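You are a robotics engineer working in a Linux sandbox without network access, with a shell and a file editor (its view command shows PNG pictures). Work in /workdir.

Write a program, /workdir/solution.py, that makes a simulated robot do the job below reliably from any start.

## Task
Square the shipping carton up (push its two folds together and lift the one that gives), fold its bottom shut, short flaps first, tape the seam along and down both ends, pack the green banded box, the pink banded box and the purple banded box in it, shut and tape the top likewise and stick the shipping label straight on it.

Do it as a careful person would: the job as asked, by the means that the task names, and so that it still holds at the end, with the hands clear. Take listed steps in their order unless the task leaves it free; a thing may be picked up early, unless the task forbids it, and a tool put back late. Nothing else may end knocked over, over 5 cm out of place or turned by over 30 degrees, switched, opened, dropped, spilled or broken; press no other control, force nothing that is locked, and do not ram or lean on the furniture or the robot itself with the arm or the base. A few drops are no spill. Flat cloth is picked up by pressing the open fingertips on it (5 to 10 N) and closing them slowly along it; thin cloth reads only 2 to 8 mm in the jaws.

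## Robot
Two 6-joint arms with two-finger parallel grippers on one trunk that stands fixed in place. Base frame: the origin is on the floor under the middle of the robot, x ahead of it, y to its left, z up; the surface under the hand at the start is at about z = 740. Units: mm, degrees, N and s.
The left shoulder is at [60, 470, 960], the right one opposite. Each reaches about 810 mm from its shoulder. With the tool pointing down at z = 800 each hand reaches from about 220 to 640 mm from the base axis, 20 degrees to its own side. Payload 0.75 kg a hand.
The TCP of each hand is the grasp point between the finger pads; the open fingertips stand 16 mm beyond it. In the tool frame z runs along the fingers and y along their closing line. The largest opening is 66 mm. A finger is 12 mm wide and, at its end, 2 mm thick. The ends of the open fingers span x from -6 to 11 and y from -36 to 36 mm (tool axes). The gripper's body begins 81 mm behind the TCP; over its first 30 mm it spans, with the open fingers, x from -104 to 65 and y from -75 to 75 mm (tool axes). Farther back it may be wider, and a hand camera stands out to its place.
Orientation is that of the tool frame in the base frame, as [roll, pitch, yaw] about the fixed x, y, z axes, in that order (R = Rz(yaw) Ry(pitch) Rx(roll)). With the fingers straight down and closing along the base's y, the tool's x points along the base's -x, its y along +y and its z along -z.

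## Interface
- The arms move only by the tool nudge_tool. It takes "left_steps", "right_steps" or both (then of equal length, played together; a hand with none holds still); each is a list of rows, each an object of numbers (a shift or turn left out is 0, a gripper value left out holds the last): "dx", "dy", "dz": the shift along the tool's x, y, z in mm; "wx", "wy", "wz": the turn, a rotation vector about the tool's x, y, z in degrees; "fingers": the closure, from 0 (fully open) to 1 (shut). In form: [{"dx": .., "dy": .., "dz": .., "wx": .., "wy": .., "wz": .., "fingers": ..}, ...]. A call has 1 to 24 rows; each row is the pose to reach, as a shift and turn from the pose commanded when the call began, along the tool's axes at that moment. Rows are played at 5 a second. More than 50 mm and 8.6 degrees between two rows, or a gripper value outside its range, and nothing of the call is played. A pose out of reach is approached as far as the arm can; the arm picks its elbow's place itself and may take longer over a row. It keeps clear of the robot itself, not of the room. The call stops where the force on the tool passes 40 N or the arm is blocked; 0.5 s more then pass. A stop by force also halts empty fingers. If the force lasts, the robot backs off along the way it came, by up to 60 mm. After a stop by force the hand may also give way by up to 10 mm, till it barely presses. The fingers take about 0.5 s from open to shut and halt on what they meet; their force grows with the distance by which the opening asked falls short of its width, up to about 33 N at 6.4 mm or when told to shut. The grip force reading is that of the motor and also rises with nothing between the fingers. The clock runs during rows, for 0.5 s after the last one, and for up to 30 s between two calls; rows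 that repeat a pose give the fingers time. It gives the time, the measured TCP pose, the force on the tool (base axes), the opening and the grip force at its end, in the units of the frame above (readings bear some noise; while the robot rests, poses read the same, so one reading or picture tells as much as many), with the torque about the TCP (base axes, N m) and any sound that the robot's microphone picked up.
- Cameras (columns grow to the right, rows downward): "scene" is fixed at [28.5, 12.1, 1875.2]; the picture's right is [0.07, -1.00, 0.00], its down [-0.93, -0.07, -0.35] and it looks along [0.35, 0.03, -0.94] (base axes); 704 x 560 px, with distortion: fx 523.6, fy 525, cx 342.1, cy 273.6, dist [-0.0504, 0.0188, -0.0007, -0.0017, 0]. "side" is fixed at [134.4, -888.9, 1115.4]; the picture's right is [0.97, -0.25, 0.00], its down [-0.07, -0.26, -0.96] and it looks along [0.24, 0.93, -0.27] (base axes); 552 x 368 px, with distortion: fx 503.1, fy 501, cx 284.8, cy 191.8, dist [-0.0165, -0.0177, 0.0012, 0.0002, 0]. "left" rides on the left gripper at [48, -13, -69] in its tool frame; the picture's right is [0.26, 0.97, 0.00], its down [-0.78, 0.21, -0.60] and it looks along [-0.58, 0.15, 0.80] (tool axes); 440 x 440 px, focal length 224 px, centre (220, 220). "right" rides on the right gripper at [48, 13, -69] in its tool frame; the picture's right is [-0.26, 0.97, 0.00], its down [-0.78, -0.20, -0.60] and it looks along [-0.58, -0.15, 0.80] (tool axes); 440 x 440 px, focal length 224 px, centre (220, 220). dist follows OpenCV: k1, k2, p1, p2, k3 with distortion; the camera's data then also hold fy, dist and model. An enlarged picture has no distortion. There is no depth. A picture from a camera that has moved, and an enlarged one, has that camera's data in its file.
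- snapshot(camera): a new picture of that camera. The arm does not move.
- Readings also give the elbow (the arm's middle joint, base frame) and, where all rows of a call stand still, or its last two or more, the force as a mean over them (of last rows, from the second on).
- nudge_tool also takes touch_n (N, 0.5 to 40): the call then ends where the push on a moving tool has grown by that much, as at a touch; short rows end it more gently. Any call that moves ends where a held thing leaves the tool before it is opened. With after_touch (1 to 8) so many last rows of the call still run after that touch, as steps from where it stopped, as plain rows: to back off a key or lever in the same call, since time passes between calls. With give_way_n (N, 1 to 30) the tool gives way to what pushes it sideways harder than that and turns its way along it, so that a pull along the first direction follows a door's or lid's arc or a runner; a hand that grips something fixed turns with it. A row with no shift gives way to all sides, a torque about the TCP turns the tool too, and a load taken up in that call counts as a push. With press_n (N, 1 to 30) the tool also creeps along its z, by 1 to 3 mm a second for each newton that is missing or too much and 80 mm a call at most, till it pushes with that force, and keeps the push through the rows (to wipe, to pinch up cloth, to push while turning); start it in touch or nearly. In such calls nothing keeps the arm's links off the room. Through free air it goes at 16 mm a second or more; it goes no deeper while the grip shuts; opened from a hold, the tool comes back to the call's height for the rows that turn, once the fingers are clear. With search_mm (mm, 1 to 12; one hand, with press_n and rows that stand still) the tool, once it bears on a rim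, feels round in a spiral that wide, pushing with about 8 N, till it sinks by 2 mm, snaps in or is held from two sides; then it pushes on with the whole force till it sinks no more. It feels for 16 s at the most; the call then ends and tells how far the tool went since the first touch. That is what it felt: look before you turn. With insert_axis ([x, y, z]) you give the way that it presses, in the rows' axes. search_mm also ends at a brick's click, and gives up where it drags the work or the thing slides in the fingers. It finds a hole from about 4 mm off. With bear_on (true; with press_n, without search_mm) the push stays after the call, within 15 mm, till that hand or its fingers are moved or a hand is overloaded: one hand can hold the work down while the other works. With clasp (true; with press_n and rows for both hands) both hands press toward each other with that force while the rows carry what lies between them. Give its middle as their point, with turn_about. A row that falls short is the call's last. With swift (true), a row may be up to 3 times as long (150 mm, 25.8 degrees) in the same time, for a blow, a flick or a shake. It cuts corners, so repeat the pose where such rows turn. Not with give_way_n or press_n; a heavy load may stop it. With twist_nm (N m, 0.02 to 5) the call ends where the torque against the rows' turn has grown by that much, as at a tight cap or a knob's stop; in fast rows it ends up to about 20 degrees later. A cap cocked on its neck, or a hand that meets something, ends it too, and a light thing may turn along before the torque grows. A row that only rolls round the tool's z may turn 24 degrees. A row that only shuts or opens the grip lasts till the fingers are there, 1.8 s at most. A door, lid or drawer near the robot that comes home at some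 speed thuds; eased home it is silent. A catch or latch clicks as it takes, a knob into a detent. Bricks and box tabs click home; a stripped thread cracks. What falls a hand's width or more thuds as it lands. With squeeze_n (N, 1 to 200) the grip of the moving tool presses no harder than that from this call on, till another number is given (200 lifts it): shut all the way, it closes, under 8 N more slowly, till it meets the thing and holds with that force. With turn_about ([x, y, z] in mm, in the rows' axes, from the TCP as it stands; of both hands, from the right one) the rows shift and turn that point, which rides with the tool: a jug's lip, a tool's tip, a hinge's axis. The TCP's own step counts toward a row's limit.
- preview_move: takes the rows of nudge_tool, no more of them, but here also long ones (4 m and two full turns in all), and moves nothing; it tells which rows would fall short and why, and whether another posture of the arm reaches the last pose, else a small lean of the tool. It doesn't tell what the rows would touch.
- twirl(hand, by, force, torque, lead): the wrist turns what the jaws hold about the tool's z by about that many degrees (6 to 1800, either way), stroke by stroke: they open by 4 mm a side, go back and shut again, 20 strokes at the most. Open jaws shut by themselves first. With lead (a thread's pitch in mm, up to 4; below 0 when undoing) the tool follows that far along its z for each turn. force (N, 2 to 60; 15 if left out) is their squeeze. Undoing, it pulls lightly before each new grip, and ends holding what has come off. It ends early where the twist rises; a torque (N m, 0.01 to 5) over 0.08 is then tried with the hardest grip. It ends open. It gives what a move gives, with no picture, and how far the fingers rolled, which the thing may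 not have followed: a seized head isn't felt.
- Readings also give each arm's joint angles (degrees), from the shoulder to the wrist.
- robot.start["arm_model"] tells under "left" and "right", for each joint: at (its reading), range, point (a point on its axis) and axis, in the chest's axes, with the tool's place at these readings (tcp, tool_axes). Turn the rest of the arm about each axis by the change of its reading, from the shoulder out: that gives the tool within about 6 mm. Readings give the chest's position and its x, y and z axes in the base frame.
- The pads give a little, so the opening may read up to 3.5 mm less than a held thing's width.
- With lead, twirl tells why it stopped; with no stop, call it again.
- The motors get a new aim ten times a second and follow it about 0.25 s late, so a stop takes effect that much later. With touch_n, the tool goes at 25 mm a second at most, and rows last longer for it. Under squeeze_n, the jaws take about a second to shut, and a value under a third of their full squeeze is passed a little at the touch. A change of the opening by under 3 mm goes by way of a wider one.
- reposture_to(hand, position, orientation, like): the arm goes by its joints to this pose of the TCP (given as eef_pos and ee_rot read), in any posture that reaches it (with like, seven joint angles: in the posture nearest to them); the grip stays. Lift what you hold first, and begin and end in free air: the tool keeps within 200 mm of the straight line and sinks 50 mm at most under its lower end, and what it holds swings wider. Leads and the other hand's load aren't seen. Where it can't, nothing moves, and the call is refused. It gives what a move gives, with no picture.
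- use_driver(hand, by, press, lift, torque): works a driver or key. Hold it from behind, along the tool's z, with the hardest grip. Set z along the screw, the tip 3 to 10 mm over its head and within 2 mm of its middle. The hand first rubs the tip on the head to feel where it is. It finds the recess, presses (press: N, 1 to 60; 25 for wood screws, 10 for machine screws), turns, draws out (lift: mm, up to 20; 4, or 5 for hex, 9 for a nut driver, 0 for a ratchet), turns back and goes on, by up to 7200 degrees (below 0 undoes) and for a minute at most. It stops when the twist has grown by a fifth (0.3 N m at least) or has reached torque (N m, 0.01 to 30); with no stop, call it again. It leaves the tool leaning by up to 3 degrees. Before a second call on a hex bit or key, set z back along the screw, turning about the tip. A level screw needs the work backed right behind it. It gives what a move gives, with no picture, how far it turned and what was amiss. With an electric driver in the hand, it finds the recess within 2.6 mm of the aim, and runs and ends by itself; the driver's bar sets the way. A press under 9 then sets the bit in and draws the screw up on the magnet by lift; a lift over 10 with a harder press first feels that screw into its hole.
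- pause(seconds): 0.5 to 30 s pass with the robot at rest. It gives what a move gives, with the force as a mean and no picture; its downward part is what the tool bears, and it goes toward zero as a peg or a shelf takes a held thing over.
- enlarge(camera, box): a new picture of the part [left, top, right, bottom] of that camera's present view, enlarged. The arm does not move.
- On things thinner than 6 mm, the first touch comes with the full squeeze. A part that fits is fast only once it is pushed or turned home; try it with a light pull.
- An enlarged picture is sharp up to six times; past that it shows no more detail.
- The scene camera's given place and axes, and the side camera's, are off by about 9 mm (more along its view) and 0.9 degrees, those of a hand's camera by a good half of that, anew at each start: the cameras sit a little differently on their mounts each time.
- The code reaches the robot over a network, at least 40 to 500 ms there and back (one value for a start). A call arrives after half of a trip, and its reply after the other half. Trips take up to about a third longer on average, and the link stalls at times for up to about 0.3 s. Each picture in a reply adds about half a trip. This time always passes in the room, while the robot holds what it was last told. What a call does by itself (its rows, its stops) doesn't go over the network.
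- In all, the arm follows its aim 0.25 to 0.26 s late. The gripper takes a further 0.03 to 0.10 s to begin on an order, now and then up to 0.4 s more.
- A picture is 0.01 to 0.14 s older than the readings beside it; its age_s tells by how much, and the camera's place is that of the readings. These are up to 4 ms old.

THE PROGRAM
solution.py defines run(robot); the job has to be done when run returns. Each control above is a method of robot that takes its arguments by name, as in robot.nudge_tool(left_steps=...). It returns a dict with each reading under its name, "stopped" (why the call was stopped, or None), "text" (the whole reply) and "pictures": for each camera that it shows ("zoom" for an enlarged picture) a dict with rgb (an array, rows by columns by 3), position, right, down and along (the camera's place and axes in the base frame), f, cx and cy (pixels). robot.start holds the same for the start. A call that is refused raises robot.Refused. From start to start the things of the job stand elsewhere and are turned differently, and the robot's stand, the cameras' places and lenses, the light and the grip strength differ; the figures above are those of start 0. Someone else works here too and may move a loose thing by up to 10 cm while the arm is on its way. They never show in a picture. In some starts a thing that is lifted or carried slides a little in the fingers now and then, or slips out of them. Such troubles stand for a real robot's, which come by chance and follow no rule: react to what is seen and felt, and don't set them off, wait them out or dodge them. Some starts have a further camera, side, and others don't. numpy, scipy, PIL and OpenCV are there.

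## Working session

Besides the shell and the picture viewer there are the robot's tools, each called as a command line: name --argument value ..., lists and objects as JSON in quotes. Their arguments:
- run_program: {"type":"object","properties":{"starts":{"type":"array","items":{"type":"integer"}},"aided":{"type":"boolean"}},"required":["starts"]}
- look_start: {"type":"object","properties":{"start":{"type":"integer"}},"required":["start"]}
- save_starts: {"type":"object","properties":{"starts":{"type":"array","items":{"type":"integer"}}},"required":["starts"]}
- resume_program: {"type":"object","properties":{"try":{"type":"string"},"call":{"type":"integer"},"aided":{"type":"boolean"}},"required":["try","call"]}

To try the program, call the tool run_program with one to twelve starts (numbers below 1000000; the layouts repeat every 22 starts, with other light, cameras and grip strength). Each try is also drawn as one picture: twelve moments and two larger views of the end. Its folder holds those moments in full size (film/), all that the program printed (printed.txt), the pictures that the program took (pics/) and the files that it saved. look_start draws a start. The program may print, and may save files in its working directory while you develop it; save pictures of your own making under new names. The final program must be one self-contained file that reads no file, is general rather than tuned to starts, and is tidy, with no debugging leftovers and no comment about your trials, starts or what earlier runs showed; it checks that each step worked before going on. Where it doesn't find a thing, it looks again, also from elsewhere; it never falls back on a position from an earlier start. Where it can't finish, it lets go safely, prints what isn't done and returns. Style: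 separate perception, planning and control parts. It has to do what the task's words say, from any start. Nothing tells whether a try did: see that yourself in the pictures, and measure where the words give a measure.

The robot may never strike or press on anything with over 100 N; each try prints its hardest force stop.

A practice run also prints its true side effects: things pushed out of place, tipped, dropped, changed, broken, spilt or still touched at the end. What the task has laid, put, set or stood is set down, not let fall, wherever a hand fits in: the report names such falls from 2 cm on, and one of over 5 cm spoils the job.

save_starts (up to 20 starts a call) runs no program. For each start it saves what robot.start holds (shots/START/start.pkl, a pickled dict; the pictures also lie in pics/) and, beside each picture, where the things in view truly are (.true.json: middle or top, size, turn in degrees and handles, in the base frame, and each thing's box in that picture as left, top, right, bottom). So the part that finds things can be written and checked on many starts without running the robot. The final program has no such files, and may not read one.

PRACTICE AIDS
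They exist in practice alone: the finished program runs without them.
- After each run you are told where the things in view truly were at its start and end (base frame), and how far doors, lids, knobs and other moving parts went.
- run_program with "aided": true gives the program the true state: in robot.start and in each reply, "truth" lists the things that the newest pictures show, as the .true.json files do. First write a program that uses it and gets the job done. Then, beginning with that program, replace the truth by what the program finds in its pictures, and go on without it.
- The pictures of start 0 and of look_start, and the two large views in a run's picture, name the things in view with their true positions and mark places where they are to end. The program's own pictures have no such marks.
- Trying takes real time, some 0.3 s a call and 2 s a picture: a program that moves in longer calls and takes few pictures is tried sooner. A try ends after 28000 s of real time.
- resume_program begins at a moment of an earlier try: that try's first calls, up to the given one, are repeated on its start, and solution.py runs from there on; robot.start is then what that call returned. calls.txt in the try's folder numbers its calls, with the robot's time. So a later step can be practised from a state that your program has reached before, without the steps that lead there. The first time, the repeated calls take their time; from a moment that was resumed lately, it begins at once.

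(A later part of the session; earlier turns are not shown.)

```bash
cd /workdir && cat src/f_job.py
```

```text
# ---------------------------------------------------------------------------
# Control: the steps of the job
# ---------------------------------------------------------------------------
def named(pair):
    return dict(zip(HANDS, pair))


def shifted(pair, left, right):
    return pair[0].shifted(left), pair[1].shifted(right)


class Job:
    """What is known of the table, and the steps. Each step begins by looking, so that it can be tried again."""

    def __init__(self, robot):
        self.motion = Motion(robot)
        self.eyes = Eyes(self.motion)
        self.left, self.right = self.motion.left, self.motion.right
        self.carton, self.place = SLEEVE, None              # the carton's state, and its (x, y, azimuth, shear)
        self.things = {}                                    # the (x, y, azimuth) of what has yet to be handled
        self.squaring_spot, self.aside = None, 0.0
        self.gun_grip, self.face = None, None               # while the gun is held, and while it is at the carton
        self.gun_home, self.taped = None, False             # till the gun is back in its place, and the tape checked
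        self.held_box, self.way_back = None, []             # its colour and the grip on it; the way it has come
        self.holds_label = False

    def steps(self):
        return [("gauging the arms", self.calibrate),
                ("finding the boxes, the tape gun and the label", self.take_stock),
                ("squaring the carton up", self.square),
                ("standing it on end", self.stand),
                ("folding the bottom shut", self.fold_bottom),
                ("taping the bottom", self.seal),
                ("turning the carton over", self.turn_over),
                *[("packing the %s banded box" % colour, partial(self.pack, colour)) for colour in SLOTS],
                ("folding the top shut", self.fold_top),
                ("taping the top", self.seal),
                ("sticking the label on", self.label)]

    def persist(self, step, tries=5):
        """Try a step till it works, letting go after each setback; gives the last setback if it never does."""
        for _ in range(tries):
            try:
                return step()
            except (Trouble, self.motion.robot.Refused) as trouble:
                setback = str(trouble)
                print("Setback:", setback)
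                log('>> SETBACK', setback)
            if not (self.let_go() or self.let_go()):
                break
        return setback

    def let_go(self):
        """Put back what is held and take the hands out of the way, as far as that can be done; tells if they are free."""
        for move in (self.leave_seam, self.put_gun_back, self.put_box_back, self.back_off, self.rest):
            for _ in range(2):
                try:
                    move()
                    break
                except (Trouble, self.motion.robot.Refused) as trouble:
                    print("While letting go:", trouble)
        return self.gun_grip is None and self.held_box is None

    def back_off(self):
        ways = {}
        for hand, arm in self.motion.arms.items():
            back = arm.pose.shifted(arm.pose.R @ Z * -25 * (arm.tip[2] > 840))
            ways[hand] = [arm.pose, back, eased(hand, back.shifted(Z * np.clip(1070 - arm.tip[2], 0, 200)))]
        self.face, self.way_back = None, []
        self.motion.move(**ways, step=15, free=False)

    def rest(self):
        self.motion.travel(**REST)

    # -- Looking
    def calibrate(self):
        """Look at the flat carton from many sides to learn how the arms and cameras differ from their stated build."""
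        motion, eyes = self.motion, self.eyes
        motion.travel(0, **REST)
        seen = locate_flat(eyes.scene((400, 40, TABLE), 420), (410, 40, 90), 190, 60)
        if not seen.sure(0.3):
            motion.travel(**TUCKED)
            seen = locate_flat(eyes.scene((400, 40, TABLE), 520), (410, 40, 90), 280, 88)
            self.rest()
        if not seen.sure(0.3):
            raise Trouble("the flat carton is not to be seen")
        middle, shots = vec(*seen.numbers[:2], TABLE + 30), []
        for hand in HANDS:
            for *angles, distance in CALIBRATION_VIEWS[hand]:
                pose = looking_at(middle, aim(*angles), eyes.mounts[hand], distance)
                if motion.arms[hand].margin(pose) > 5:
                    motion.travel(**{hand: pose})
                    shots.append(HandShot(hand, eyes.hand(hand), motion.arms[hand].angles, eyes.mounts[hand]))
            motion.travel(**{hand: REST[hand]})
        scene = eyes.scene(middle, 280)
        again = locate_flat(scene, seen.numbers, 126, 32)
        if apart(again.numbers, seen.numbers) > 8:
            raise Trouble("the carton moved while it was looked at")
        flat, scene_error, errors, fitting = calibrate(scene, shots, again.numbers[:3])
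        log('>> cal', flat, '%.2f'%fitting, len(shots))
        if fitting < 0.75:
            raise Trouble("the cameras do not agree")
        self.place, eyes.scene_error = np.r_[flat, FLAT_SHEAR], scene_error
        for hand, (base, offset, mount) in errors.items():
            motion.arms[hand].correct(base, offset)
            eyes.mounts[hand] = nudged(eyes.mounts[hand], mount)

    def take_stock(self):
        self.survey(STRETCHES)
        self.squaring_spot, self.aside = squaring_place(obstacles(self.things))
        log('>> target', self.squaring_spot)

    def survey(self, names):
        """Find these things with the scene camera, or else with the nearer hand's camera from above."""
        def spot(name, view):
            seen = locate_thing(view, name, *STRETCHES[name], 48)
            log('>>     spot', name, seen.numbers, '%.2f %.2f' % (seen.in_sight, seen.fitting))
            if seen.sure():
                self.things[name] = seen.numbers
            return seen.sure()

        def middle(name):
            return vec(*STRETCHES[name][0][:2], 800)
        self.motion.travel(0, **TUCKED)
        views = {side: self.eyes.scene((470, side * 390, 790), 320) for side in {np.sign(middle(name)[1]) for name in names}}
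        missing = [name for name in names if not spot(name, views[np.sign(middle(name)[1])])]
        self.rest()
        for name in missing:
            hand = "left" if name in SLOTS else "right"
            for azimuth in (-30, 0, -60):
                viewpoint = looking_at(middle(name), aim(SIDE[hand] * azimuth, 50), self.eyes.mounts[hand], 330)
                self.motion.travel(**{hand: viewpoint})
                if spot(name, self.eyes.hand(hand)):
                    break
            else:
                raise Trouble("the %s is not to be seen" % TITLES[name])
            self.rest()

    def home_in(self, hand, name, viewpoint):
        """Measure a thing's place with a hand's camera, and follow it if it is not where it was seen before."""
        for _ in range(4):
            before = self.things[name]
            self.motion.travel(**{hand: viewpoint(before)})
            seen = locate_thing(self.eyes.hand(hand), name, before, 42, 12)
            log('>>     homed', before, seen.numbers, '%.2f %.2f' % (seen.in_sight, seen.fitting))
            if seen.sure(0.3, 0.6):
                self.things[name] = seen.numbers
                if apart(seen.numbers, before) < 20:
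                    return seen.numbers
            else:
                self.rest()
                self.survey([name])
        raise Trouble("the %s is not to be made out" % TITLES[name])

    def sight_carton(self, shift, turn, view=None):
        view = view or self.eyes.scene(self.carton.pose(self.place).p, 260 + shift)
        seen = locate_carton(view, self.carton, self.place, shift, turn)
        log('>>     seen', seen.numbers, '%.2f %.2f' % (seen.in_sight, seen.fitting))
        return seen

    def find_carton(self):
        """Measure the carton's place, near where it was left or farther off, else from a hand; gives its frame."""
        def sightings():
            yield self.sight_carton(21, 8)
            yield self.sight_carton(126, 32)
            for hand, arm in self.motion.arms.items():
                if not arm.load and arm.goal.gap(REST[hand])[0] < 10:
                    yield self.sight_carton(126, 32, self.eyes.hand(hand))
        for seen in sightings():
            if seen.sure(0.3):
                self.place = seen.numbers
                return self.carton.pose(self.place)
        raise Trouble("the carton is not to be seen as it should be")

    def check_carton(self):
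        """With the hands near it, make sure that the carton has not moved, unless they hide it; gives its frame."""
        seen = confirm_carton(self.eyes.scene(self.carton.pose(self.place).p, 281), self.carton, self.place)
        log('>>     check', seen.numbers, '%.2f %.2f' % (seen.in_sight, seen.fitting))
        if seen.in_sight > 0.3:
            if seen.fitting < 0.45 or apart(seen.numbers, self.place) > 18:
                raise Trouble("the carton has moved")
            if seen.sure(0.5, 0.7):
                self.place = seen.numbers
        return self.carton.pose(self.place)

    def close_on(self, approach):
        """Take both hands along approach(frame of the carton), a list of pairs; gives the frame."""
        self.motion.travel(**named(approach(self.carton.pose(self.place))[0]))
        pose = self.check_carton()
        self.motion.together(approach(pose)[1:])
        self.motion.settle(HANDS, 2)
        return pose

    # -- Moving the carton
    def bring(self, target, within=22, leeway=6):
        """Find the carton and, if it is not there, take it to an (x, y, azimuth); each new try allows it more leeway."""
        floppy = self.carton is not SLEEVE and self.carton.upper == self.carton.lower == OPEN
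        move = self.drag if self.carton is SLEEVE else self.shift_sleeve if floppy else self.carry

        def there(tolerance):
            self.find_carton()
            return max(apart(self.place, target), floppy * 4 * abs(self.place[3] - 90)) < tolerance
        for tried in range(3):
            if there(within + leeway * tried / 3):
                return
            move(target)
        if not there(within + leeway):
            raise Trouble("the carton cannot be brought into place")

    def drag(self, target):
        """Slide the flat carton. The touch on it shows the fingertips' true height, which pictures tell least well."""
        motion = self.motion
        self.close_on(lambda _: [on_flat(self.place, lift=130), on_flat(self.place, lift=12)])
        motion.bear(2, left=on_flat(self.place, 11)[0])                     # it rocks if its right part is pressed first
        for hand, shift in motion.bear(left=on_flat(self.place, 11)[0], right=on_flat(self.place, 7)[1]).items():
            arm = motion.arms[hand]
            log('>> met', hand, shift[2])
            arm.correct(arm.base.shifted(-shift), arm.offset)
            self.eyes.mounts[hand] = self.eyes.mounts[hand].shifted(shift @ arm.pose.R)
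        motion.together(dragging(self.place, target, obstacles(self.things), 6), step=10, free=False)
        self.place = np.r_[target, FLAT_SHEAR]
        motion.together([on_flat(target, 6), on_flat(target, lift=8)], step=4, free=False)
        motion.together([on_flat(target, lift=130)])

    def shift_sleeve(self, target):
        """Take the standing sleeve by its flaps to an (x, y, azimuth), and set it square there."""
        motion, carton = self.motion, self.carton
        self.close_on(lambda _: [round_flaps(carton, self.place, 46, lift) for lift in (60, 0)])
        start, self.place = self.place, np.r_[target, 90]
        motion.together([round_flaps(carton, start, 0)] * 5, free=False)
        log('>> flaps', self.left.width, self.right.width)
        beyond = self.place + (0, 0, 0, 0.3 * (90 - start[3]))              # its folds spring back a little
        motion.together([round_flaps(carton, place, 0, 5) for place in np.linspace(start, beyond, 6)],
                        step=10, turn=3, free=False)
        motion.wait(3)
        motion.together([round_flaps(carton, self.place, 0, -1)] * 3 + [round_flaps(carton, self.place, 46)] * 4,
                        step=5, turn=3, free=False)
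        motion.together([round_flaps(carton, self.place, 46, 70)], step=15)
        self.rest()

    def carry(self, target):
        """Take the standing carton between the fingertips to an (x, y, azimuth); with goods in, it is only eased along."""
        motion, loaded = self.motion, any(colour not in self.things for colour in SLOTS)
        force, lift, creep = (9, 4, 0.09) if loaded else (6, 10, 0.02)
        pose = self.close_on(lambda pose: [carrying(pose, out=38, lift=55), carrying(pose, out=22)])
        beyond = creep * (target[2] - self.place[2])        # it turns a little less than the hands do
        self.place = np.r_[target, self.place[3]]
        end = self.carton.pose(self.place) @ Pose(R=rot_z(beyond))
        detour = pose.R @ X * -tacking(pose, end) * loaded
        way = [pose.toward(end, t).shifted(detour * 2 * min(t, 1 - t)) for t in np.linspace(0, 1, 5)]
        motion.together([carrying(pose), carrying(pose, force)], step=5, free=False)
        motion.together([carrying(frame, force, lift=lift) for frame in way], step=10, turn=4, free=False)
        lags = np.zeros((2, 3))
        for _ in range(3):                                  # the soft arms trail where the carton rubs on the table
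            errors = ([arm.error for arm in motion.arms.values()] + lags) @ np.outer(end.R[:, 1], end.R[:, 1])
            if np.abs(errors).max() < 4:
                break
            lags -= errors
            motion.together([shifted(carrying(end, force, lift=lift), *lags)], step=4, free=False)
        motion.together([shifted(carrying(end, force, lift=-3), *lags), carrying(end, lift=-3)], step=4, free=False)
        motion.together([carrying(end, out=25)], step=8, free=False)
        motion.together([carrying(end, out=38, lift=55)])
        self.rest()

    def turn(self, turn, after, target, force):
        """Turn the carton between the hands into another state and set it down at an (x, y, azimuth)."""
        motion = self.motion
        pose = self.close_on(lambda pose: [turn.hands(pose, 0, out=45, lift=110), turn.hands(pose, 0, out=22)])
        self.carton, self.place = after, np.r_[target, 180 - self.place[3]]
        end = after.pose(self.place)
        motion.together([turn.hands(pose, 0), turn.hands(pose, 0, force)], step=5, free=False)
        motion.together(turn.path(pose, end, force), step=10, turn=5, free=False)
        motion.together([turn.hands(end, -1, force, lift=-3), turn.hands(end, -1, lift=-3)], step=4, free=False)
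        motion.together([turn.hands(end, -1, out=25)], step=8, free=False)
        motion.together([turn.hands(end, -1, out=45, lift=130)])
        self.rest()

    def stand(self):
        if self.carton is SLEEVE:
            self.find_carton()
< truncated lines 283-511 >
...def roll(self, *stops, step=5):
        self.motion.move(right=list(stops), step=step, turn=4, free=False)
        if self.right.width < 12:
            raise Trouble("the tape gun slipped out of the fingers")

    def check_gun(self):
        """Measure how the gun has turned and slid between the pads, and take that into the grip."""
        gun = self.right.pose @ self.gun_grip.inverse()
        seen = locate_held_gun(self.eyes.scene(gun.p, 190), gun)
        log('>> gun aside', nudged(Pose(), seen.numbers) @ ROLLER - ROLLER, seen.numbers[4], '%.2f %.2f' % (seen.in_sight, seen.fitting))
        if seen.sure(0.4, 0.5):
            turned = Pose().turned(rot_y(seen.numbers[4]), self.gun_grip.p)
            along, _, aside = nudged(Pose(), seen.numbers) @ ROLLER - turned @ ROLLER
            slide = vec(along * (abs(along) > 8), 0, aside)         # less than that along it is better found by touch
            self.gun_grip = turned.shifted(slide).inverse() @ self.gun_grip

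    def hover(self, face, along):
        """Hold the roller just off a face; at the ends the gun is in plain view."""
        self.roll(face.roller(along, 15))
        if face.side:
            self.check_gun()
            face.grip = self.gun_grip
            self.roll(face.roller(along, 15))
        self.motion.settle(["right"], 2.5, 3)

    def lay_tape(self, face, start, end, out=None):
        """Roll along a face till the tape is heard to take, again harder and a little aside if need be.

        Gives how far out the face was met; `out` is given where the roller is on the face already.
        """
        motion, first, self.face = self.motion, len(self.motion.sounds), face
        for again, (force, aside) in enumerate(zip(face.forces, (0, -5, 10))):
            face.aside += aside
            if out is None:
                self.hover(face, start)
                out = 0.0
            out += motion.bear(2 if face.side else 1, right=face.roller(start, out, force))["right"] @ face.normal
            if face.side > 0:
                self.roll(face.roller(start - 22, out, force), step=3)
            if out < -18 or self.right.error[2] > 20:       # it went past the rim, or is caught on it
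                log('>> NOTE missed', face.side, out, self.right.error)
                start, left_at = start + np.copysign(10 if face.side else 5, end - start), start
            else:
                for along in (end,) if face.side > 0 else np.linspace(start, end, 4)[1:]:
                    face.steer(self.right.error)
                    self.roll(face.roller(along, out, force, True), step=3 if face.side else 5)
                left_at, rips = end, motion.sounds[first:].count("rip")
                log('>> tape', face.side, end, 'out %.0f' % out, self.right.error @ face.pose.R, self.right.width, ''.join(s[0] for s in motion.sounds[first:]))
                if rips >= 2 or (rips and again and not face.side):
                    return out
            self.roll(face.roller(left_at, 15))
            out = None
            if face.side > 0:
                self.check_carton()
        raise Trouble("the tape does not take")

    def hold_down(self, stop):
        """Press the left hand on the lid; gives how much higher than the stop it was met."""
        shift = self.motion.bear(left=stop)["left"]
        self.motion.move(left=stop.shifted(shift - Z * 1.5), free=False)    # after a move upward the push would ebb
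        return shift[2]

    def tape(self):
        """Roll the tape up one end, along the seam and down the other end while the left hand holds the flaps down."""
        motion, pose = self.motion, self.find_carton()
        if apart(self.place, TAPING_PLACE) > 35:
            raise Trouble("the carton has moved")

        def gun_at(*where, **aside):
            return rolling(pose, self.gun_grip, *where, **aside)
        motion.move(right=gun_at(-195, 80, -10, y=60), step=15, turn=5)
        self.face = Face(pose, self.gun_grip, -1)
        motion.travel(left=astride_seam(pose, 95))
        pose = self.check_carton()
        motion.settle(["left"], 2)
        motion.move(left=[astride_seam(pose, 32, 3), astride_seam(pose, 3, 8)], step=8, free=False)
        top = self.hold_down(astride_seam(pose, 0, 17))
        log('>> top', top)
        if top > 15:
            raise Trouble("the flaps do not lie flat")
        first = Face(pose, self.gun_grip, -1)
        motion.move(right=[gun_at(-165, 40, -30), first.roller(13, 15)], step=15, turn=5)
        self.lay_tape(first, 13, 58)
        lid, last = Face(pose, self.gun_grip, 0), Face(pose, self.gun_grip, 1)
        self.roll(first.roller(62, 2), gun_at(-136, 83, -45), step=4)
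        motion.move(right=lid.roller(-104, 12), step=4, turn=4)
        motion.settle(["right"], 4, 2)
        log('>> over lid', self.right.error @ pose.R)
        out = motion.bear(1, right=lid.roller(-104, 2, lid.forces[0]))["right"][2] + 2
        out = self.lay_tape(lid, -104, -55, out)
        self.carton = Carton(SHUT, self.carton.lower)
        motion.move(left=[astride_seam(pose, top), astride_seam(pose, 40), beside_seam(pose, 31)], free=False)
        self.hold_down(beside_seam(pose, top, 16))
        for start, end in ((-55, 0), (0, 56), (56, 112)):
            out = self.lay_tape(lid, start, end, out)
        self.roll(lid.roller(116, out + 2), gun_at(126, ON_TOP + out + 4, 45), gun_at(146, ON_TOP + out, 62),
                  last.roller(62, 15))
        self.lay_tape(last, 49, 8)

    def leave_seam(self):
        """Lift the gun off the carton, which snaps the tape, and then the left hand."""
        motion, face = self.motion, self.face
        if face is None or self.right.width < 12:
            return
        pose = face.pose
        off = swung(Stop(self.right.goal.shifted(face.normal * 24 + Z * 8), at=self.gun_grip.inverse() @ ROLLER))
        x = (pose.inverse() @ (off.pose @ off.at))[0]
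        self.roll(off, swung(rolling(pose, self.gun_grip, x, 120, np.interp(x, (-160, 160), (-20, 30))), 530), step=10)
        motion.move(right=rolling(pose, self.gun_grip, min(x, -60), 120, -3))
        motion.move(left=[self.left.pose, self.left.pose.shifted(Z * 70)], free=False)
        motion.travel(left=REST["left"])
        motion.move(right=rolling(pose, self.gun_grip, -195, 120, -10, 40), step=15, turn=5)
        self.face = None

    # -- Packing
    def pack(self, colour):
        if colour in self.things:
            self.bring(PACKING_PLACE, 26)
            self.take_box(colour)
            self.lower_box(SLOTS[colour])
            del self.things[colour]
            self.motion.travel(left=REST["left"])
        pose = self.find_carton()
        if not box_stands_at(self.eyes.scene(pose.p, 220), colour, pose @ slot_frame(SLOTS[colour], 15)):
            raise Trouble("the %s does not stand in the carton" % TITLES[colour])

    def take_box(self, colour):
        motion, arm = self.motion, self.left
        place = self.home_in("left", colour, lambda place: Stop(over_box(place, 70), 0))
        grasp = box_grasp(box_frame(place))
        motion.move(left=grasp.shifted((Z - grasp.R @ Y * grasp.R[2, 1]) * 35))
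        motion.settle(["left"])
        motion.move(left=grasp, step=8)
        motion.settle(["left"], 2, 1)
        width = motion.grip("left", 1)
        log('>> box width', width, motion.reply['left_grip_force'])
        if not 48 < width < 60:
            motion.grip("left", 0)
            raise Trouble("the %s was missed" % TITLES[colour])
        self.held_box, self.way_back = (colour, BOX_GRIP), []
        arm.load, arm.load_at = BOX_WEIGHT, BOX_GRIP.inverse() @ (Z * BOX[2] / 2)
        motion.move(left=[over_box(place, 20), over_box(place, 135)], step=20, free=False)

    def haul(self, *poses, **options):
        """Carry the box along these poses, and note them as the way back."""
        self.motion.move(left=list(poses), **options)
        self.way_back += poses

    def check_box(self):
        """Measure how the box sits in the fingers now; tells if that is about how it was taken."""
        colour, grip = self.held_box
        seen = locate_held_box(self.eyes.hand("left"), self.left.pose, grip)
        log('>> held', seen.numbers, '%.2f %.2f' % (seen.in_sight, seen.fitting))
        if self.left.width < 45:
            raise Trouble("the %s slipped out of the fingers" % TITLES[colour])
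        if not seen.sure(0.25, 0.72):
            return False
        self.held_box = colour, slid(grip, seen.numbers)
        return BOX_GRIP.gap(self.held_box[1])[1] < 15

    def lower_box(self, slot):
        """Take the box past the flaps into its slot, looking at it on the way."""
        motion, arm, pose = self.motion, self.left, self.find_carton()
        if apart(self.place, PACKING_PLACE) > 36:
            raise Trouble("the carton has moved")

        def at(*where, **how):
            return in_slot(pose, self.held_box[1], slot, *where, **how)

        def look():
            if not self.check_box():
                raise Trouble("the box sits askew in the fingers")
        self.haul(Pose(OVER_THE_TABLE, at(0).R), at(224, 15, 12, 0), turn=8)
        pose = self.check_carton()
        look()
        motion.move(left=at(222, 15, 12, 0))
        motion.settle(["left"], 2)
        self.haul(at(190, 15, 12, 0), at(185, 15, -6, 0), at(178, 0, -6, 0), step=8, turn=4, free=False)
        for height, tilt in ((135, 10), (85, 15), (12, 15)):
            look()
            motion.move(left=at(height, tilt=tilt), step=12, free=False)
            log('>> down', height, arm.error)
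            if arm.error[2] > 10:
                raise Trouble("the box catches on the carton")
            self.way_back.append(arm.goal)
        look()
        self.release_box(at(-3))
        back = arm.goal.shifted(arm.goal.R @ Z * -30)
        motion.move(left=[back, back.shifted(Z * 120)], step=12)

    def release_box(self, pose):
        self.left.load = 0.0
        self.motion.move(left=[pose] * 2, step=5, free=False)
        self.motion.grip("left", 0)
        self.held_box = None

    def put_box_back(self):
        motion, arm = self.motion, self.left
        if self.held_box is None or arm.width < 45:
            arm.load, self.held_box = 0.0, None
            return
        while self.way_back:
            motion.move(left=self.way_back[-1], step=12, turn=5, free=False)
            self.way_back.pop()
        place = self.things[self.held_box[0]]
        motion.move(left=over_box(place, 135), step=12, turn=5)
        self.check_box()
        grasp = box_grasp(box_frame(place)) @ BOX_GRIP.inverse() @ self.held_box[1]
        motion.move(left=grasp.shifted(Z * 15), step=15)
        self.release_box(grasp.shifted(Z * -3))
        motion.move(left=over_box(place, 70), step=12)

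    # -- Labelling
    def label(self):
        if "label" in self.things:
            if not self.holds_label:
                self.bring(TAPING_PLACE, 35)
                self.take_label()
            self.stick_label()
        spot = self.find_carton() @ LABEL_PLACE
        wanted = vec(*spot.p[:2], heading(spot.R[:, 0]))
        seen = locate(self.eyes.scene(spot.p, 150), standing_on(spot.p[2], LABEL_FACE), wanted, (20, 20, 10), 42, 24, BLUE)
        log('>> label', spot.inverse() @ vec(*seen.numbers[:2], spot.p[2]), seen.numbers[2] - wanted[2], '%.2f %.2f' % (seen.in_sight, seen.fitting))
        if not seen.sure(fitting=0.45):                     # glare on the tape hides part of its edge
            raise Trouble("the label is not on the carton")
        if abs(seen.numbers[2] - wanted[2]) > 5:
            raise Trouble("the label sits askew")

    def take_label(self):
        motion, above = self.motion, tip_at((-20, 0, 90), aim(0, 70, 90))
        label = label_frame(self.home_in("right", "label", lambda place: Stop(label_frame(place) @ above, 0.45)))
        pinch = pinching(label, PINCH, 0, 34, 36).pose
        before = pinch.shifted(label.R @ vec(-26, 0, 9))
        motion.travel(right=before.shifted(label.R @ vec(20, 0, 70)))
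        motion.move(right=before)
        motion.settle(["right"])
        motion.move(right=pinch, step=8)
        motion.settle(["right"])
        motion.grip("right", 1)
        motion.move(right=[pinch.shifted(Z * 35), pinch.shifted(vec(-20, 0, 100))], step=6, free=False)
        self.holds_label = True
        motion.travel(right=tip_at((450, -380, 1010), aim(14, 65, 90)))

    def check_label(self):
        """Measure how the label sits in the fingers, unless the arm hides it."""
        frame = self.right.pose @ pinching(Pose(), PINCH, 0, 0, 0).pose.inverse()
        seen = locate_held_label(self.eyes.scene(frame.p, 130), frame)
        log('>> label held', seen.numbers, '%.2f %.2f' % (seen.in_sight, seen.fitting))
        if seen.sure(0.4):
            return seen.numbers[:3]
        if seen.in_sight > 0.6:
            self.holds_label = False
            raise Trouble("the label is not in the fingers")
        return np.zeros(3)

    def stick_label(self):
        """Lay the label's free end down first, dab it, let go and dab the rest."""
        motion, slide = self.motion, np.zeros(3)

        def dab(x):
            motion.move(left=dabbing(spot, x, 12), step=10, free=False)
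            motion.bear(left=dabbing(spot, x, 0, 6))

        def lift(x):
            motion.move(left=[dabbing(spot, x, 0), dabbing(spot, x, 12)], step=8, free=False)
        motion.move(right=tip_at((450, -250, 1000), aim(80, 55, 90)), turn=8)
        for height in (110, 85):
            spot = self.find_carton() @ LABEL_PLACE
            motion.move(right=pinching(spot, -9, height, 32, 0, slide), turn=8)
            slide = self.check_label()
        motion.move(right=pinching(spot, -9, 82, 32, 0, slide))
        motion.settle(["right"])
        laying = ((-8, 58, 32), (-19, 42, 30), (-31, 22, 27), (-36, 8, 25))
        motion.move(right=[pinching(spot, *stop, 0, slide) for stop in laying], step=5, free=False)
        motion.travel(left=dabbing(spot, 44, 50))
        dab(44)
        lift(44)
        dab(11)
        del self.things["label"]
        motion.move(right=[pinching(spot, -36, 12, 25, 8, slide), pinching(spot, -36, 16, 25, 16, slide)],
                    step=3, free=False)
        motion.move(right=pinching(spot, -89, 16, 25, 16, slide), step=4, free=False)
        motion.move(right=pinching(spot, -89, 30, 35, 16, slide).shifted(vec(0, -90, 70)))
        lift(11)
        for x in (-16, -44):
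            dab(x)
            lift(x)
        motion.move(left=dabbing(spot, -44, 70))
        self.rest()


def run(robot):
    job = Job(robot)
    steps = job.steps()
    for index, (words, step) in enumerate(steps):
        setback = job.persist(step)
        if setback:
            print("Stopped while %s: %s." % (words, setback))
            print("Not done: %s." % "; ".join(words for words, _ in steps[index:]))
            return
    print("The carton is packed, taped and labelled.")
```

```bash
cd /workdir && sed -n 280,515p src/f_job.py
```

```text
    def stand(self):
        if self.carton is SLEEVE:
            self.find_carton()
            self.turn(STAND_UP, Carton(OPEN, OPEN), FOLDING_PLACE, 7)
        self.find_carton()

    def turn_over(self):
        if self.carton.upper == SHUT:
            self.bring(TURNING_PLACE)
            self.turn(TURN_OVER, Carton(OPEN, SHUT), TURNED_PLACE, 8)
        self.find_carton()

    # -- Squaring
    def open_sleeve(self):
        """Push the folds together and raise the right one till the walls part."""
        motion, heights, bias = self.motion, Squaring.HEIGHTS, 0.0
        self.drag(self.squaring_spot)
        for _ in range(5):
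            self.bring(self.squaring_spot, 13)
            self.close_on(lambda _: [Squaring(self.place, self.aside).at_folds({h: TABLE + z for h in HANDS}, 9)
                                     for z in (140, 25)])
            plan = Squaring(self.place, self.aside)
            met = motion.bear(**named(plan.beside_folds(8)))
            log('>> table', *met.values())
            table = {h: met[h][2] - (BOARDS - TABLE) * (met[h][2] > 3) for h in HANDS}
            wanted = {h: heights[h] + table[h] + bias * (h == "right") for h in HANDS}
            outcome = self.raise_fold(plan, wanted)
            if outcome == "open":
                return plan
            bias += -1.2 if outcome == "slipped" else 1.2
            motion.together([plan.at_folds(wanted, 0, 1, 12 * (outcome == "slipped"))], step=6, free=False)
            motion.together([plan.at_folds({h: TABLE + z for h in HANDS}, 9) for z in (25, 140)], step=10, free=False)
        raise Trouble("the carton does not open")

    def raise_fold(self, plan, wanted):
        motion, heights = self.motion, dict(wanted)
        for _ in range(3):
            motion.together([shifted(plan.at_folds(heights, 8), Z * 8, Z * 8), plan.at_folds(heights, 8),
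                             plan.at_folds(heights, 0, 3)], step=4, free=False)
            errors = {h: motion.arms[h].tip[2] - wanted[h] for h in HANDS}
            log('>> height', wanted, errors)
            if abs(errors["right"]) < 0.8 and abs(errors["left"]) < 1.5:
                break
            heights = {h: heights[h] - errors[h] for h in HANDS}
        for rise, force in ((0, 7), (20, 9), (45, 11), (70, 12), (70, 15), (90, 18), (100, 20)):
            motion.together([plan.at_folds(heights, 0, force, rise)], step=6, turn=3, free=False)
            span = np.linalg.norm(self.left.tip - self.right.tip)
            log('>> rise', rise, force, 'span %.1f' % span)
            if span < 400 - rise / 3:
                return "slipped"
            if span < 405 and rise >= 45:
                return "open"
        return "stiff"

    def square(self):
        """Open the sleeve and bend it past square for as long as it takes to stay so."""
        motion = self.motion
        self.find_carton()
        if self.place[3] > Squaring.SQUARE:
            return
        if self.place[3] < Squaring.PARTED:
            plan, start, seconds = self.open_sleeve(), 30, 28
        else:
            start, seconds = self.place[3], 14
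            self.close_on(lambda _: [shifted(Squaring(self.place, 0).opened(start, 0, 20), Z * z, Z * z) for z in (130, 0)])
            plan = Squaring(self.place, 0)
        opening = ((35, 7), (44, 6), (53, 5), (62, 4), (75, 3), (90, 3))
        motion.together([plan.opened(angle, force) for angle, force in opening if angle > start],
                        step=10, turn=4, free=False)
        for _ in range(4):
            self.place = vec(*plan.end.p[:2], heading(plan.end.R[:, 0]), 86)
            motion.together([plan.opened(angle, 3) for angle in range(90, 141, 10)], step=10, turn=4, free=False)
            motion.wait(seconds)
            motion.together([plan.opened(angle, 2) for angle in (130, 120, 110, 100)]
                            + [plan.opened(92, 0), plan.opened(92, 0, 20)], step=10, turn=4, free=False)
            self.find_carton()
            seconds = 8
            if not 70 < self.place[3] < 87:
                break
        motion.together([shifted(plan.opened(92, 0, 30), Z * 170, Z * 40)], free=False)
        if self.place[3] <= Squaring.SQUARE:
            raise Trouble("the carton does not stay square")

    # -- Folding
    def fold_bottom(self):
        if self.carton.upper != SPRUNG:
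            self.bring(FOLDING_PLACE, 26)
            self.fold_bottom_shorts()
            self.bring(FOLDING_PLACE, 30)
            self.fold_bottom_longs()
        self.find_carton()

    def fold_bottom_shorts(self):
        """Bend the short flaps of the empty carton so far in that they stay level."""
        motion = self.motion
        pose = self.close_on(lambda pose: [on_short_flaps(pose, 0, gap=gap) for gap in (75, 32)])
        motion.together([on_short_flaps(pose, angle, np.interp(angle, (0, 90), (2, 4)))
                         for angle in np.linspace(0, 151, 11)], step=8, free=False)
        motion.wait(24)
        motion.together([on_short_flaps(pose, angle, 1, reach=34) for angle in (120, 100)]
                        + [on_short_flaps(pose, 70, reach=50), on_short_flaps(pose, 25, gap=30)], step=10, free=False)
        motion.together([on_short_flaps(pose, 10, gap=75)])
        self.carton, self.place[3] = Carton(SHORTS_IN, self.carton.lower), 90
        self.rest()

    def fold_bottom_longs(self):
        def approach(pose):
            pair, along = on_long_flaps(pose, 0, gap=30), pose.R @ X
            return [shifted(pair, along * 150, along * -190), pair]
        pose = self.close_on(approach)
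        self.motion.together([on_long_flaps(pose, angle, 4.5) for angle in range(0, 91, 15)], step=8, free=False)
        self.crease_longs(pose, 18)

    def crease_longs(self, pose, seconds):
        """Keep the long flaps down so long that they stay well folded, and let go."""
        motion, along = self.motion, pose.R @ X
        motion.wait(seconds)
        clear = on_long_flaps(pose, 45, gap=30)
        motion.together([on_long_flaps(pose, 80, 1), on_long_flaps(pose, 60, 1), on_long_flaps(pose, 45), clear],
                        step=10, free=False)
        motion.together([shifted(clear, along * 150 + Z * 30, along * -170 + Z * 30)])
        self.carton = Carton(SPRUNG, self.carton.lower)
        self.rest()

    def fold_top(self):
        if self.carton.upper != SPRUNG:
            self.bring(PACKING_PLACE, 30)
            self.fold_over_goods()
        self.find_carton()

    def fold_over_goods(self):
        """Over the goods the short flaps cannot be overbent, so they are held down till a long flap lies on them."""
        motion = self.motion

        def on_shorts(pose, angle, force=0.0, gap=0.0):
            return on_left_flap(pose, angle, force, gap), on_right_flap(pose, angle, force, gap)
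        pose = self.close_on(lambda pose: [shifted(on_shorts(pose, 0, gap=35), Z * 60 + pose.R @ X * 30, Z * 60),
                                           on_shorts(pose, 0, gap=35)])
        along = pose.R @ X
        motion.together([on_shorts(pose, angle, 3) for angle in range(0, 61, 15)]
                        + [on_shorts(pose, *step) for step in ((75, 4), (96, 8), (98, 13))], step=8, free=False)
        for roll, width, side_force in ((48, 66, 0), (62, 54, 5), (68, 44, 5), (70, 34, 4)):
            motion.move(left=on_left_flap(pose, 98, 13, 0, roll, width, side_force), step=6, turn=5, free=False)
        near = on_near_flap(pose, 45, gap=25)
        motion.move(right=[on_right_flap(pose, 94, gap=3), on_right_flap(pose, 94, gap=30).shifted(along * -90),
                           pose @ tip_at((-160, 60, 140), aim(0, 62)), near.shifted(along * -70), near], step=20, free=False)
        motion.move(right=on_near_flap(pose, 58, 4), step=6, free=False)
        loose = on_left_flap(pose, 96, 0, 2, 70, 60)
        back = loose.shifted(loose.pose.R @ Z * -45)
        motion.move(left=[on_left_flap(pose, 96, 0, 0, 70, 34), Stop(on_left_flap(pose, 96, 0, 0, 70, 46).pose)],
                    step=8, free=False)
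        motion.move(left=[on_left_flap(pose, 96, 0, 0, 70, 48), loose, back, back.shifted(along * 60)], step=8, free=False)
        motion.move(right=[on_near_flap(pose, *step) for step in ((65, 4.5), (75, 4.5), (90, 4.5), (90, 12))],
                    step=8, free=False)
        far = on_far_flap(pose, 0, gap=25)
        motion.move(left=[far.shifted(along * 150), far])
        motion.settle(["left"], 2)
        motion.move(left=[on_far_flap(pose, angle, 4.5) for angle in range(0, 91, 15)], step=8, free=False)
        self.crease_longs(pose, 10)

    # -- Taping
    def seal(self):
        """Tape the upper end's seam, and put the gun back."""
        if not self.taped:
            self.bring(TAPING_PLACE, 13, 17)
            self.take_gun()
            self.tape()
            self.taped = True
            self.leave_seam()
            self.put_gun_back()
        if gun_astray(self.find_gun(170), self.gun_home):
            self.take_gun()
            self.put_gun_back()
            if gun_astray(self.find_gun(170), self.gun_home):
                raise Trouble("the tape gun is not back in its place")
        self.rest()
        gap = self.tape_has_gap()
        self.gun_home, self.taped = None, False
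        if gap:
            raise Trouble("the tape has a gap")

    def tape_has_gap(self):
        pose = self.find_carton()
        bare = [bare_on_lid(self.eyes.scene(pose.p, 170), pose)]
        self.motion.travel(0, **viewing_ends(pose))
        bare += [bare_on_end(self.eyes.hand(hand), pose, SIDE[hand]) for hand in HANDS]
        self.rest()
        return any(bare)

    def find_gun(self, height):
        return self.home_in("right", "gun", lambda place: Stop((gun_frame(place) @ GUN_GRIP).shifted(Z * height), 0.3))

    def take_gun(self):
        motion, arm = self.motion, self.right
        self.find_gun(170)
        gun = gun_frame(self.find_gun(80))
        if self.gun_home is None:
            self.gun_home = self.things["gun"]
        motion.move(right=(gun @ GUN_GRIP).shifted(Z * 50))
        motion.settle(["right"])
        motion.move(right=gun @ GUN_GRIP, step=10)
        width = motion.grip("right", 1)
        log('>> gun width', width, motion.reply['right_grip_force'])
        if not 16 < width < 28:
            motion.grip("right", 0.2)
            raise Trouble("the tape gun's handle was missed")
        self.gun_grip = Pose(gun.inverse() @ arm.pose.p * (1, 0, 1) + Y * GUN_GRIP.p[1], GUN_GRIP.R)
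        gun = arm.pose @ self.gun_grip.inverse()
        pivot, air = raising_gun(gun_frame((*gun.p[:2], heading(gun.R[:, 0]))), self.gun_grip)
        arm.load, arm.load_at = 2.0, np.zeros(3)
        motion.move(right=pivot, step=12, turn=4, free=False)
        arm.load, arm.load_at = GUN_WEIGHT, self.gun_grip.inverse() @ GUN_CENTRE
        motion.move(right=air, step=15, turn=5)

    def put_gun_back(self):
        motion, arm = self.motion, self.right
        if self.gun_grip is None or arm.width < 12:
            arm.load, self.gun_grip = 0.0, None
            return
        if self.face is not None:
            raise Trouble("the tape gun is still at the carton")
        pivot, air = raising_gun(gun_frame(self.gun_home), self.gun_grip, 4)
        motion.move(right=[air, pivot[-1].shifted(Z * 8)], step=15, turn=5)
        motion.settle(["right"], 3)
        arm.load, arm.load_at = 2.0, np.zeros(3)
        motion.move(right=pivot[::-1], step=12, turn=4, free=False)
        arm.load, self.gun_grip, self.things["gun"] = 0.0, None, self.gun_home
        motion.move(right=[pivot[0].shifted(Z * -2)] * 2, free=False)
        motion.grip("right", 0.2)
        motion.move(right=[pivot[0].shifted(Z * 40), pivot[0].shifted(Z * 150)], step=15)

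    def roll(self, *stops, step=5):
        self.motion.move(right=list(stops), step=step, turn=4, free=False)
        if self.right.width < 12:
            raise Trouble("the tape gun slipped out of the fingers")
```

```bash
cd /workdir && python3 tmp/ver.py 085 tmp/v1.png 220 221 222 224 225 226 && python3 tmp/ver.py 085 tmp/v2.png 227 228 229 230 231; ls runs | tail -14
```

```text
084_start217
084_start218
085_start220
085_start221
085_start222
085_start223
085_start224
085_start225
085_start226
085_start227
085_start228
085_start229
085_start230
085_start231
```

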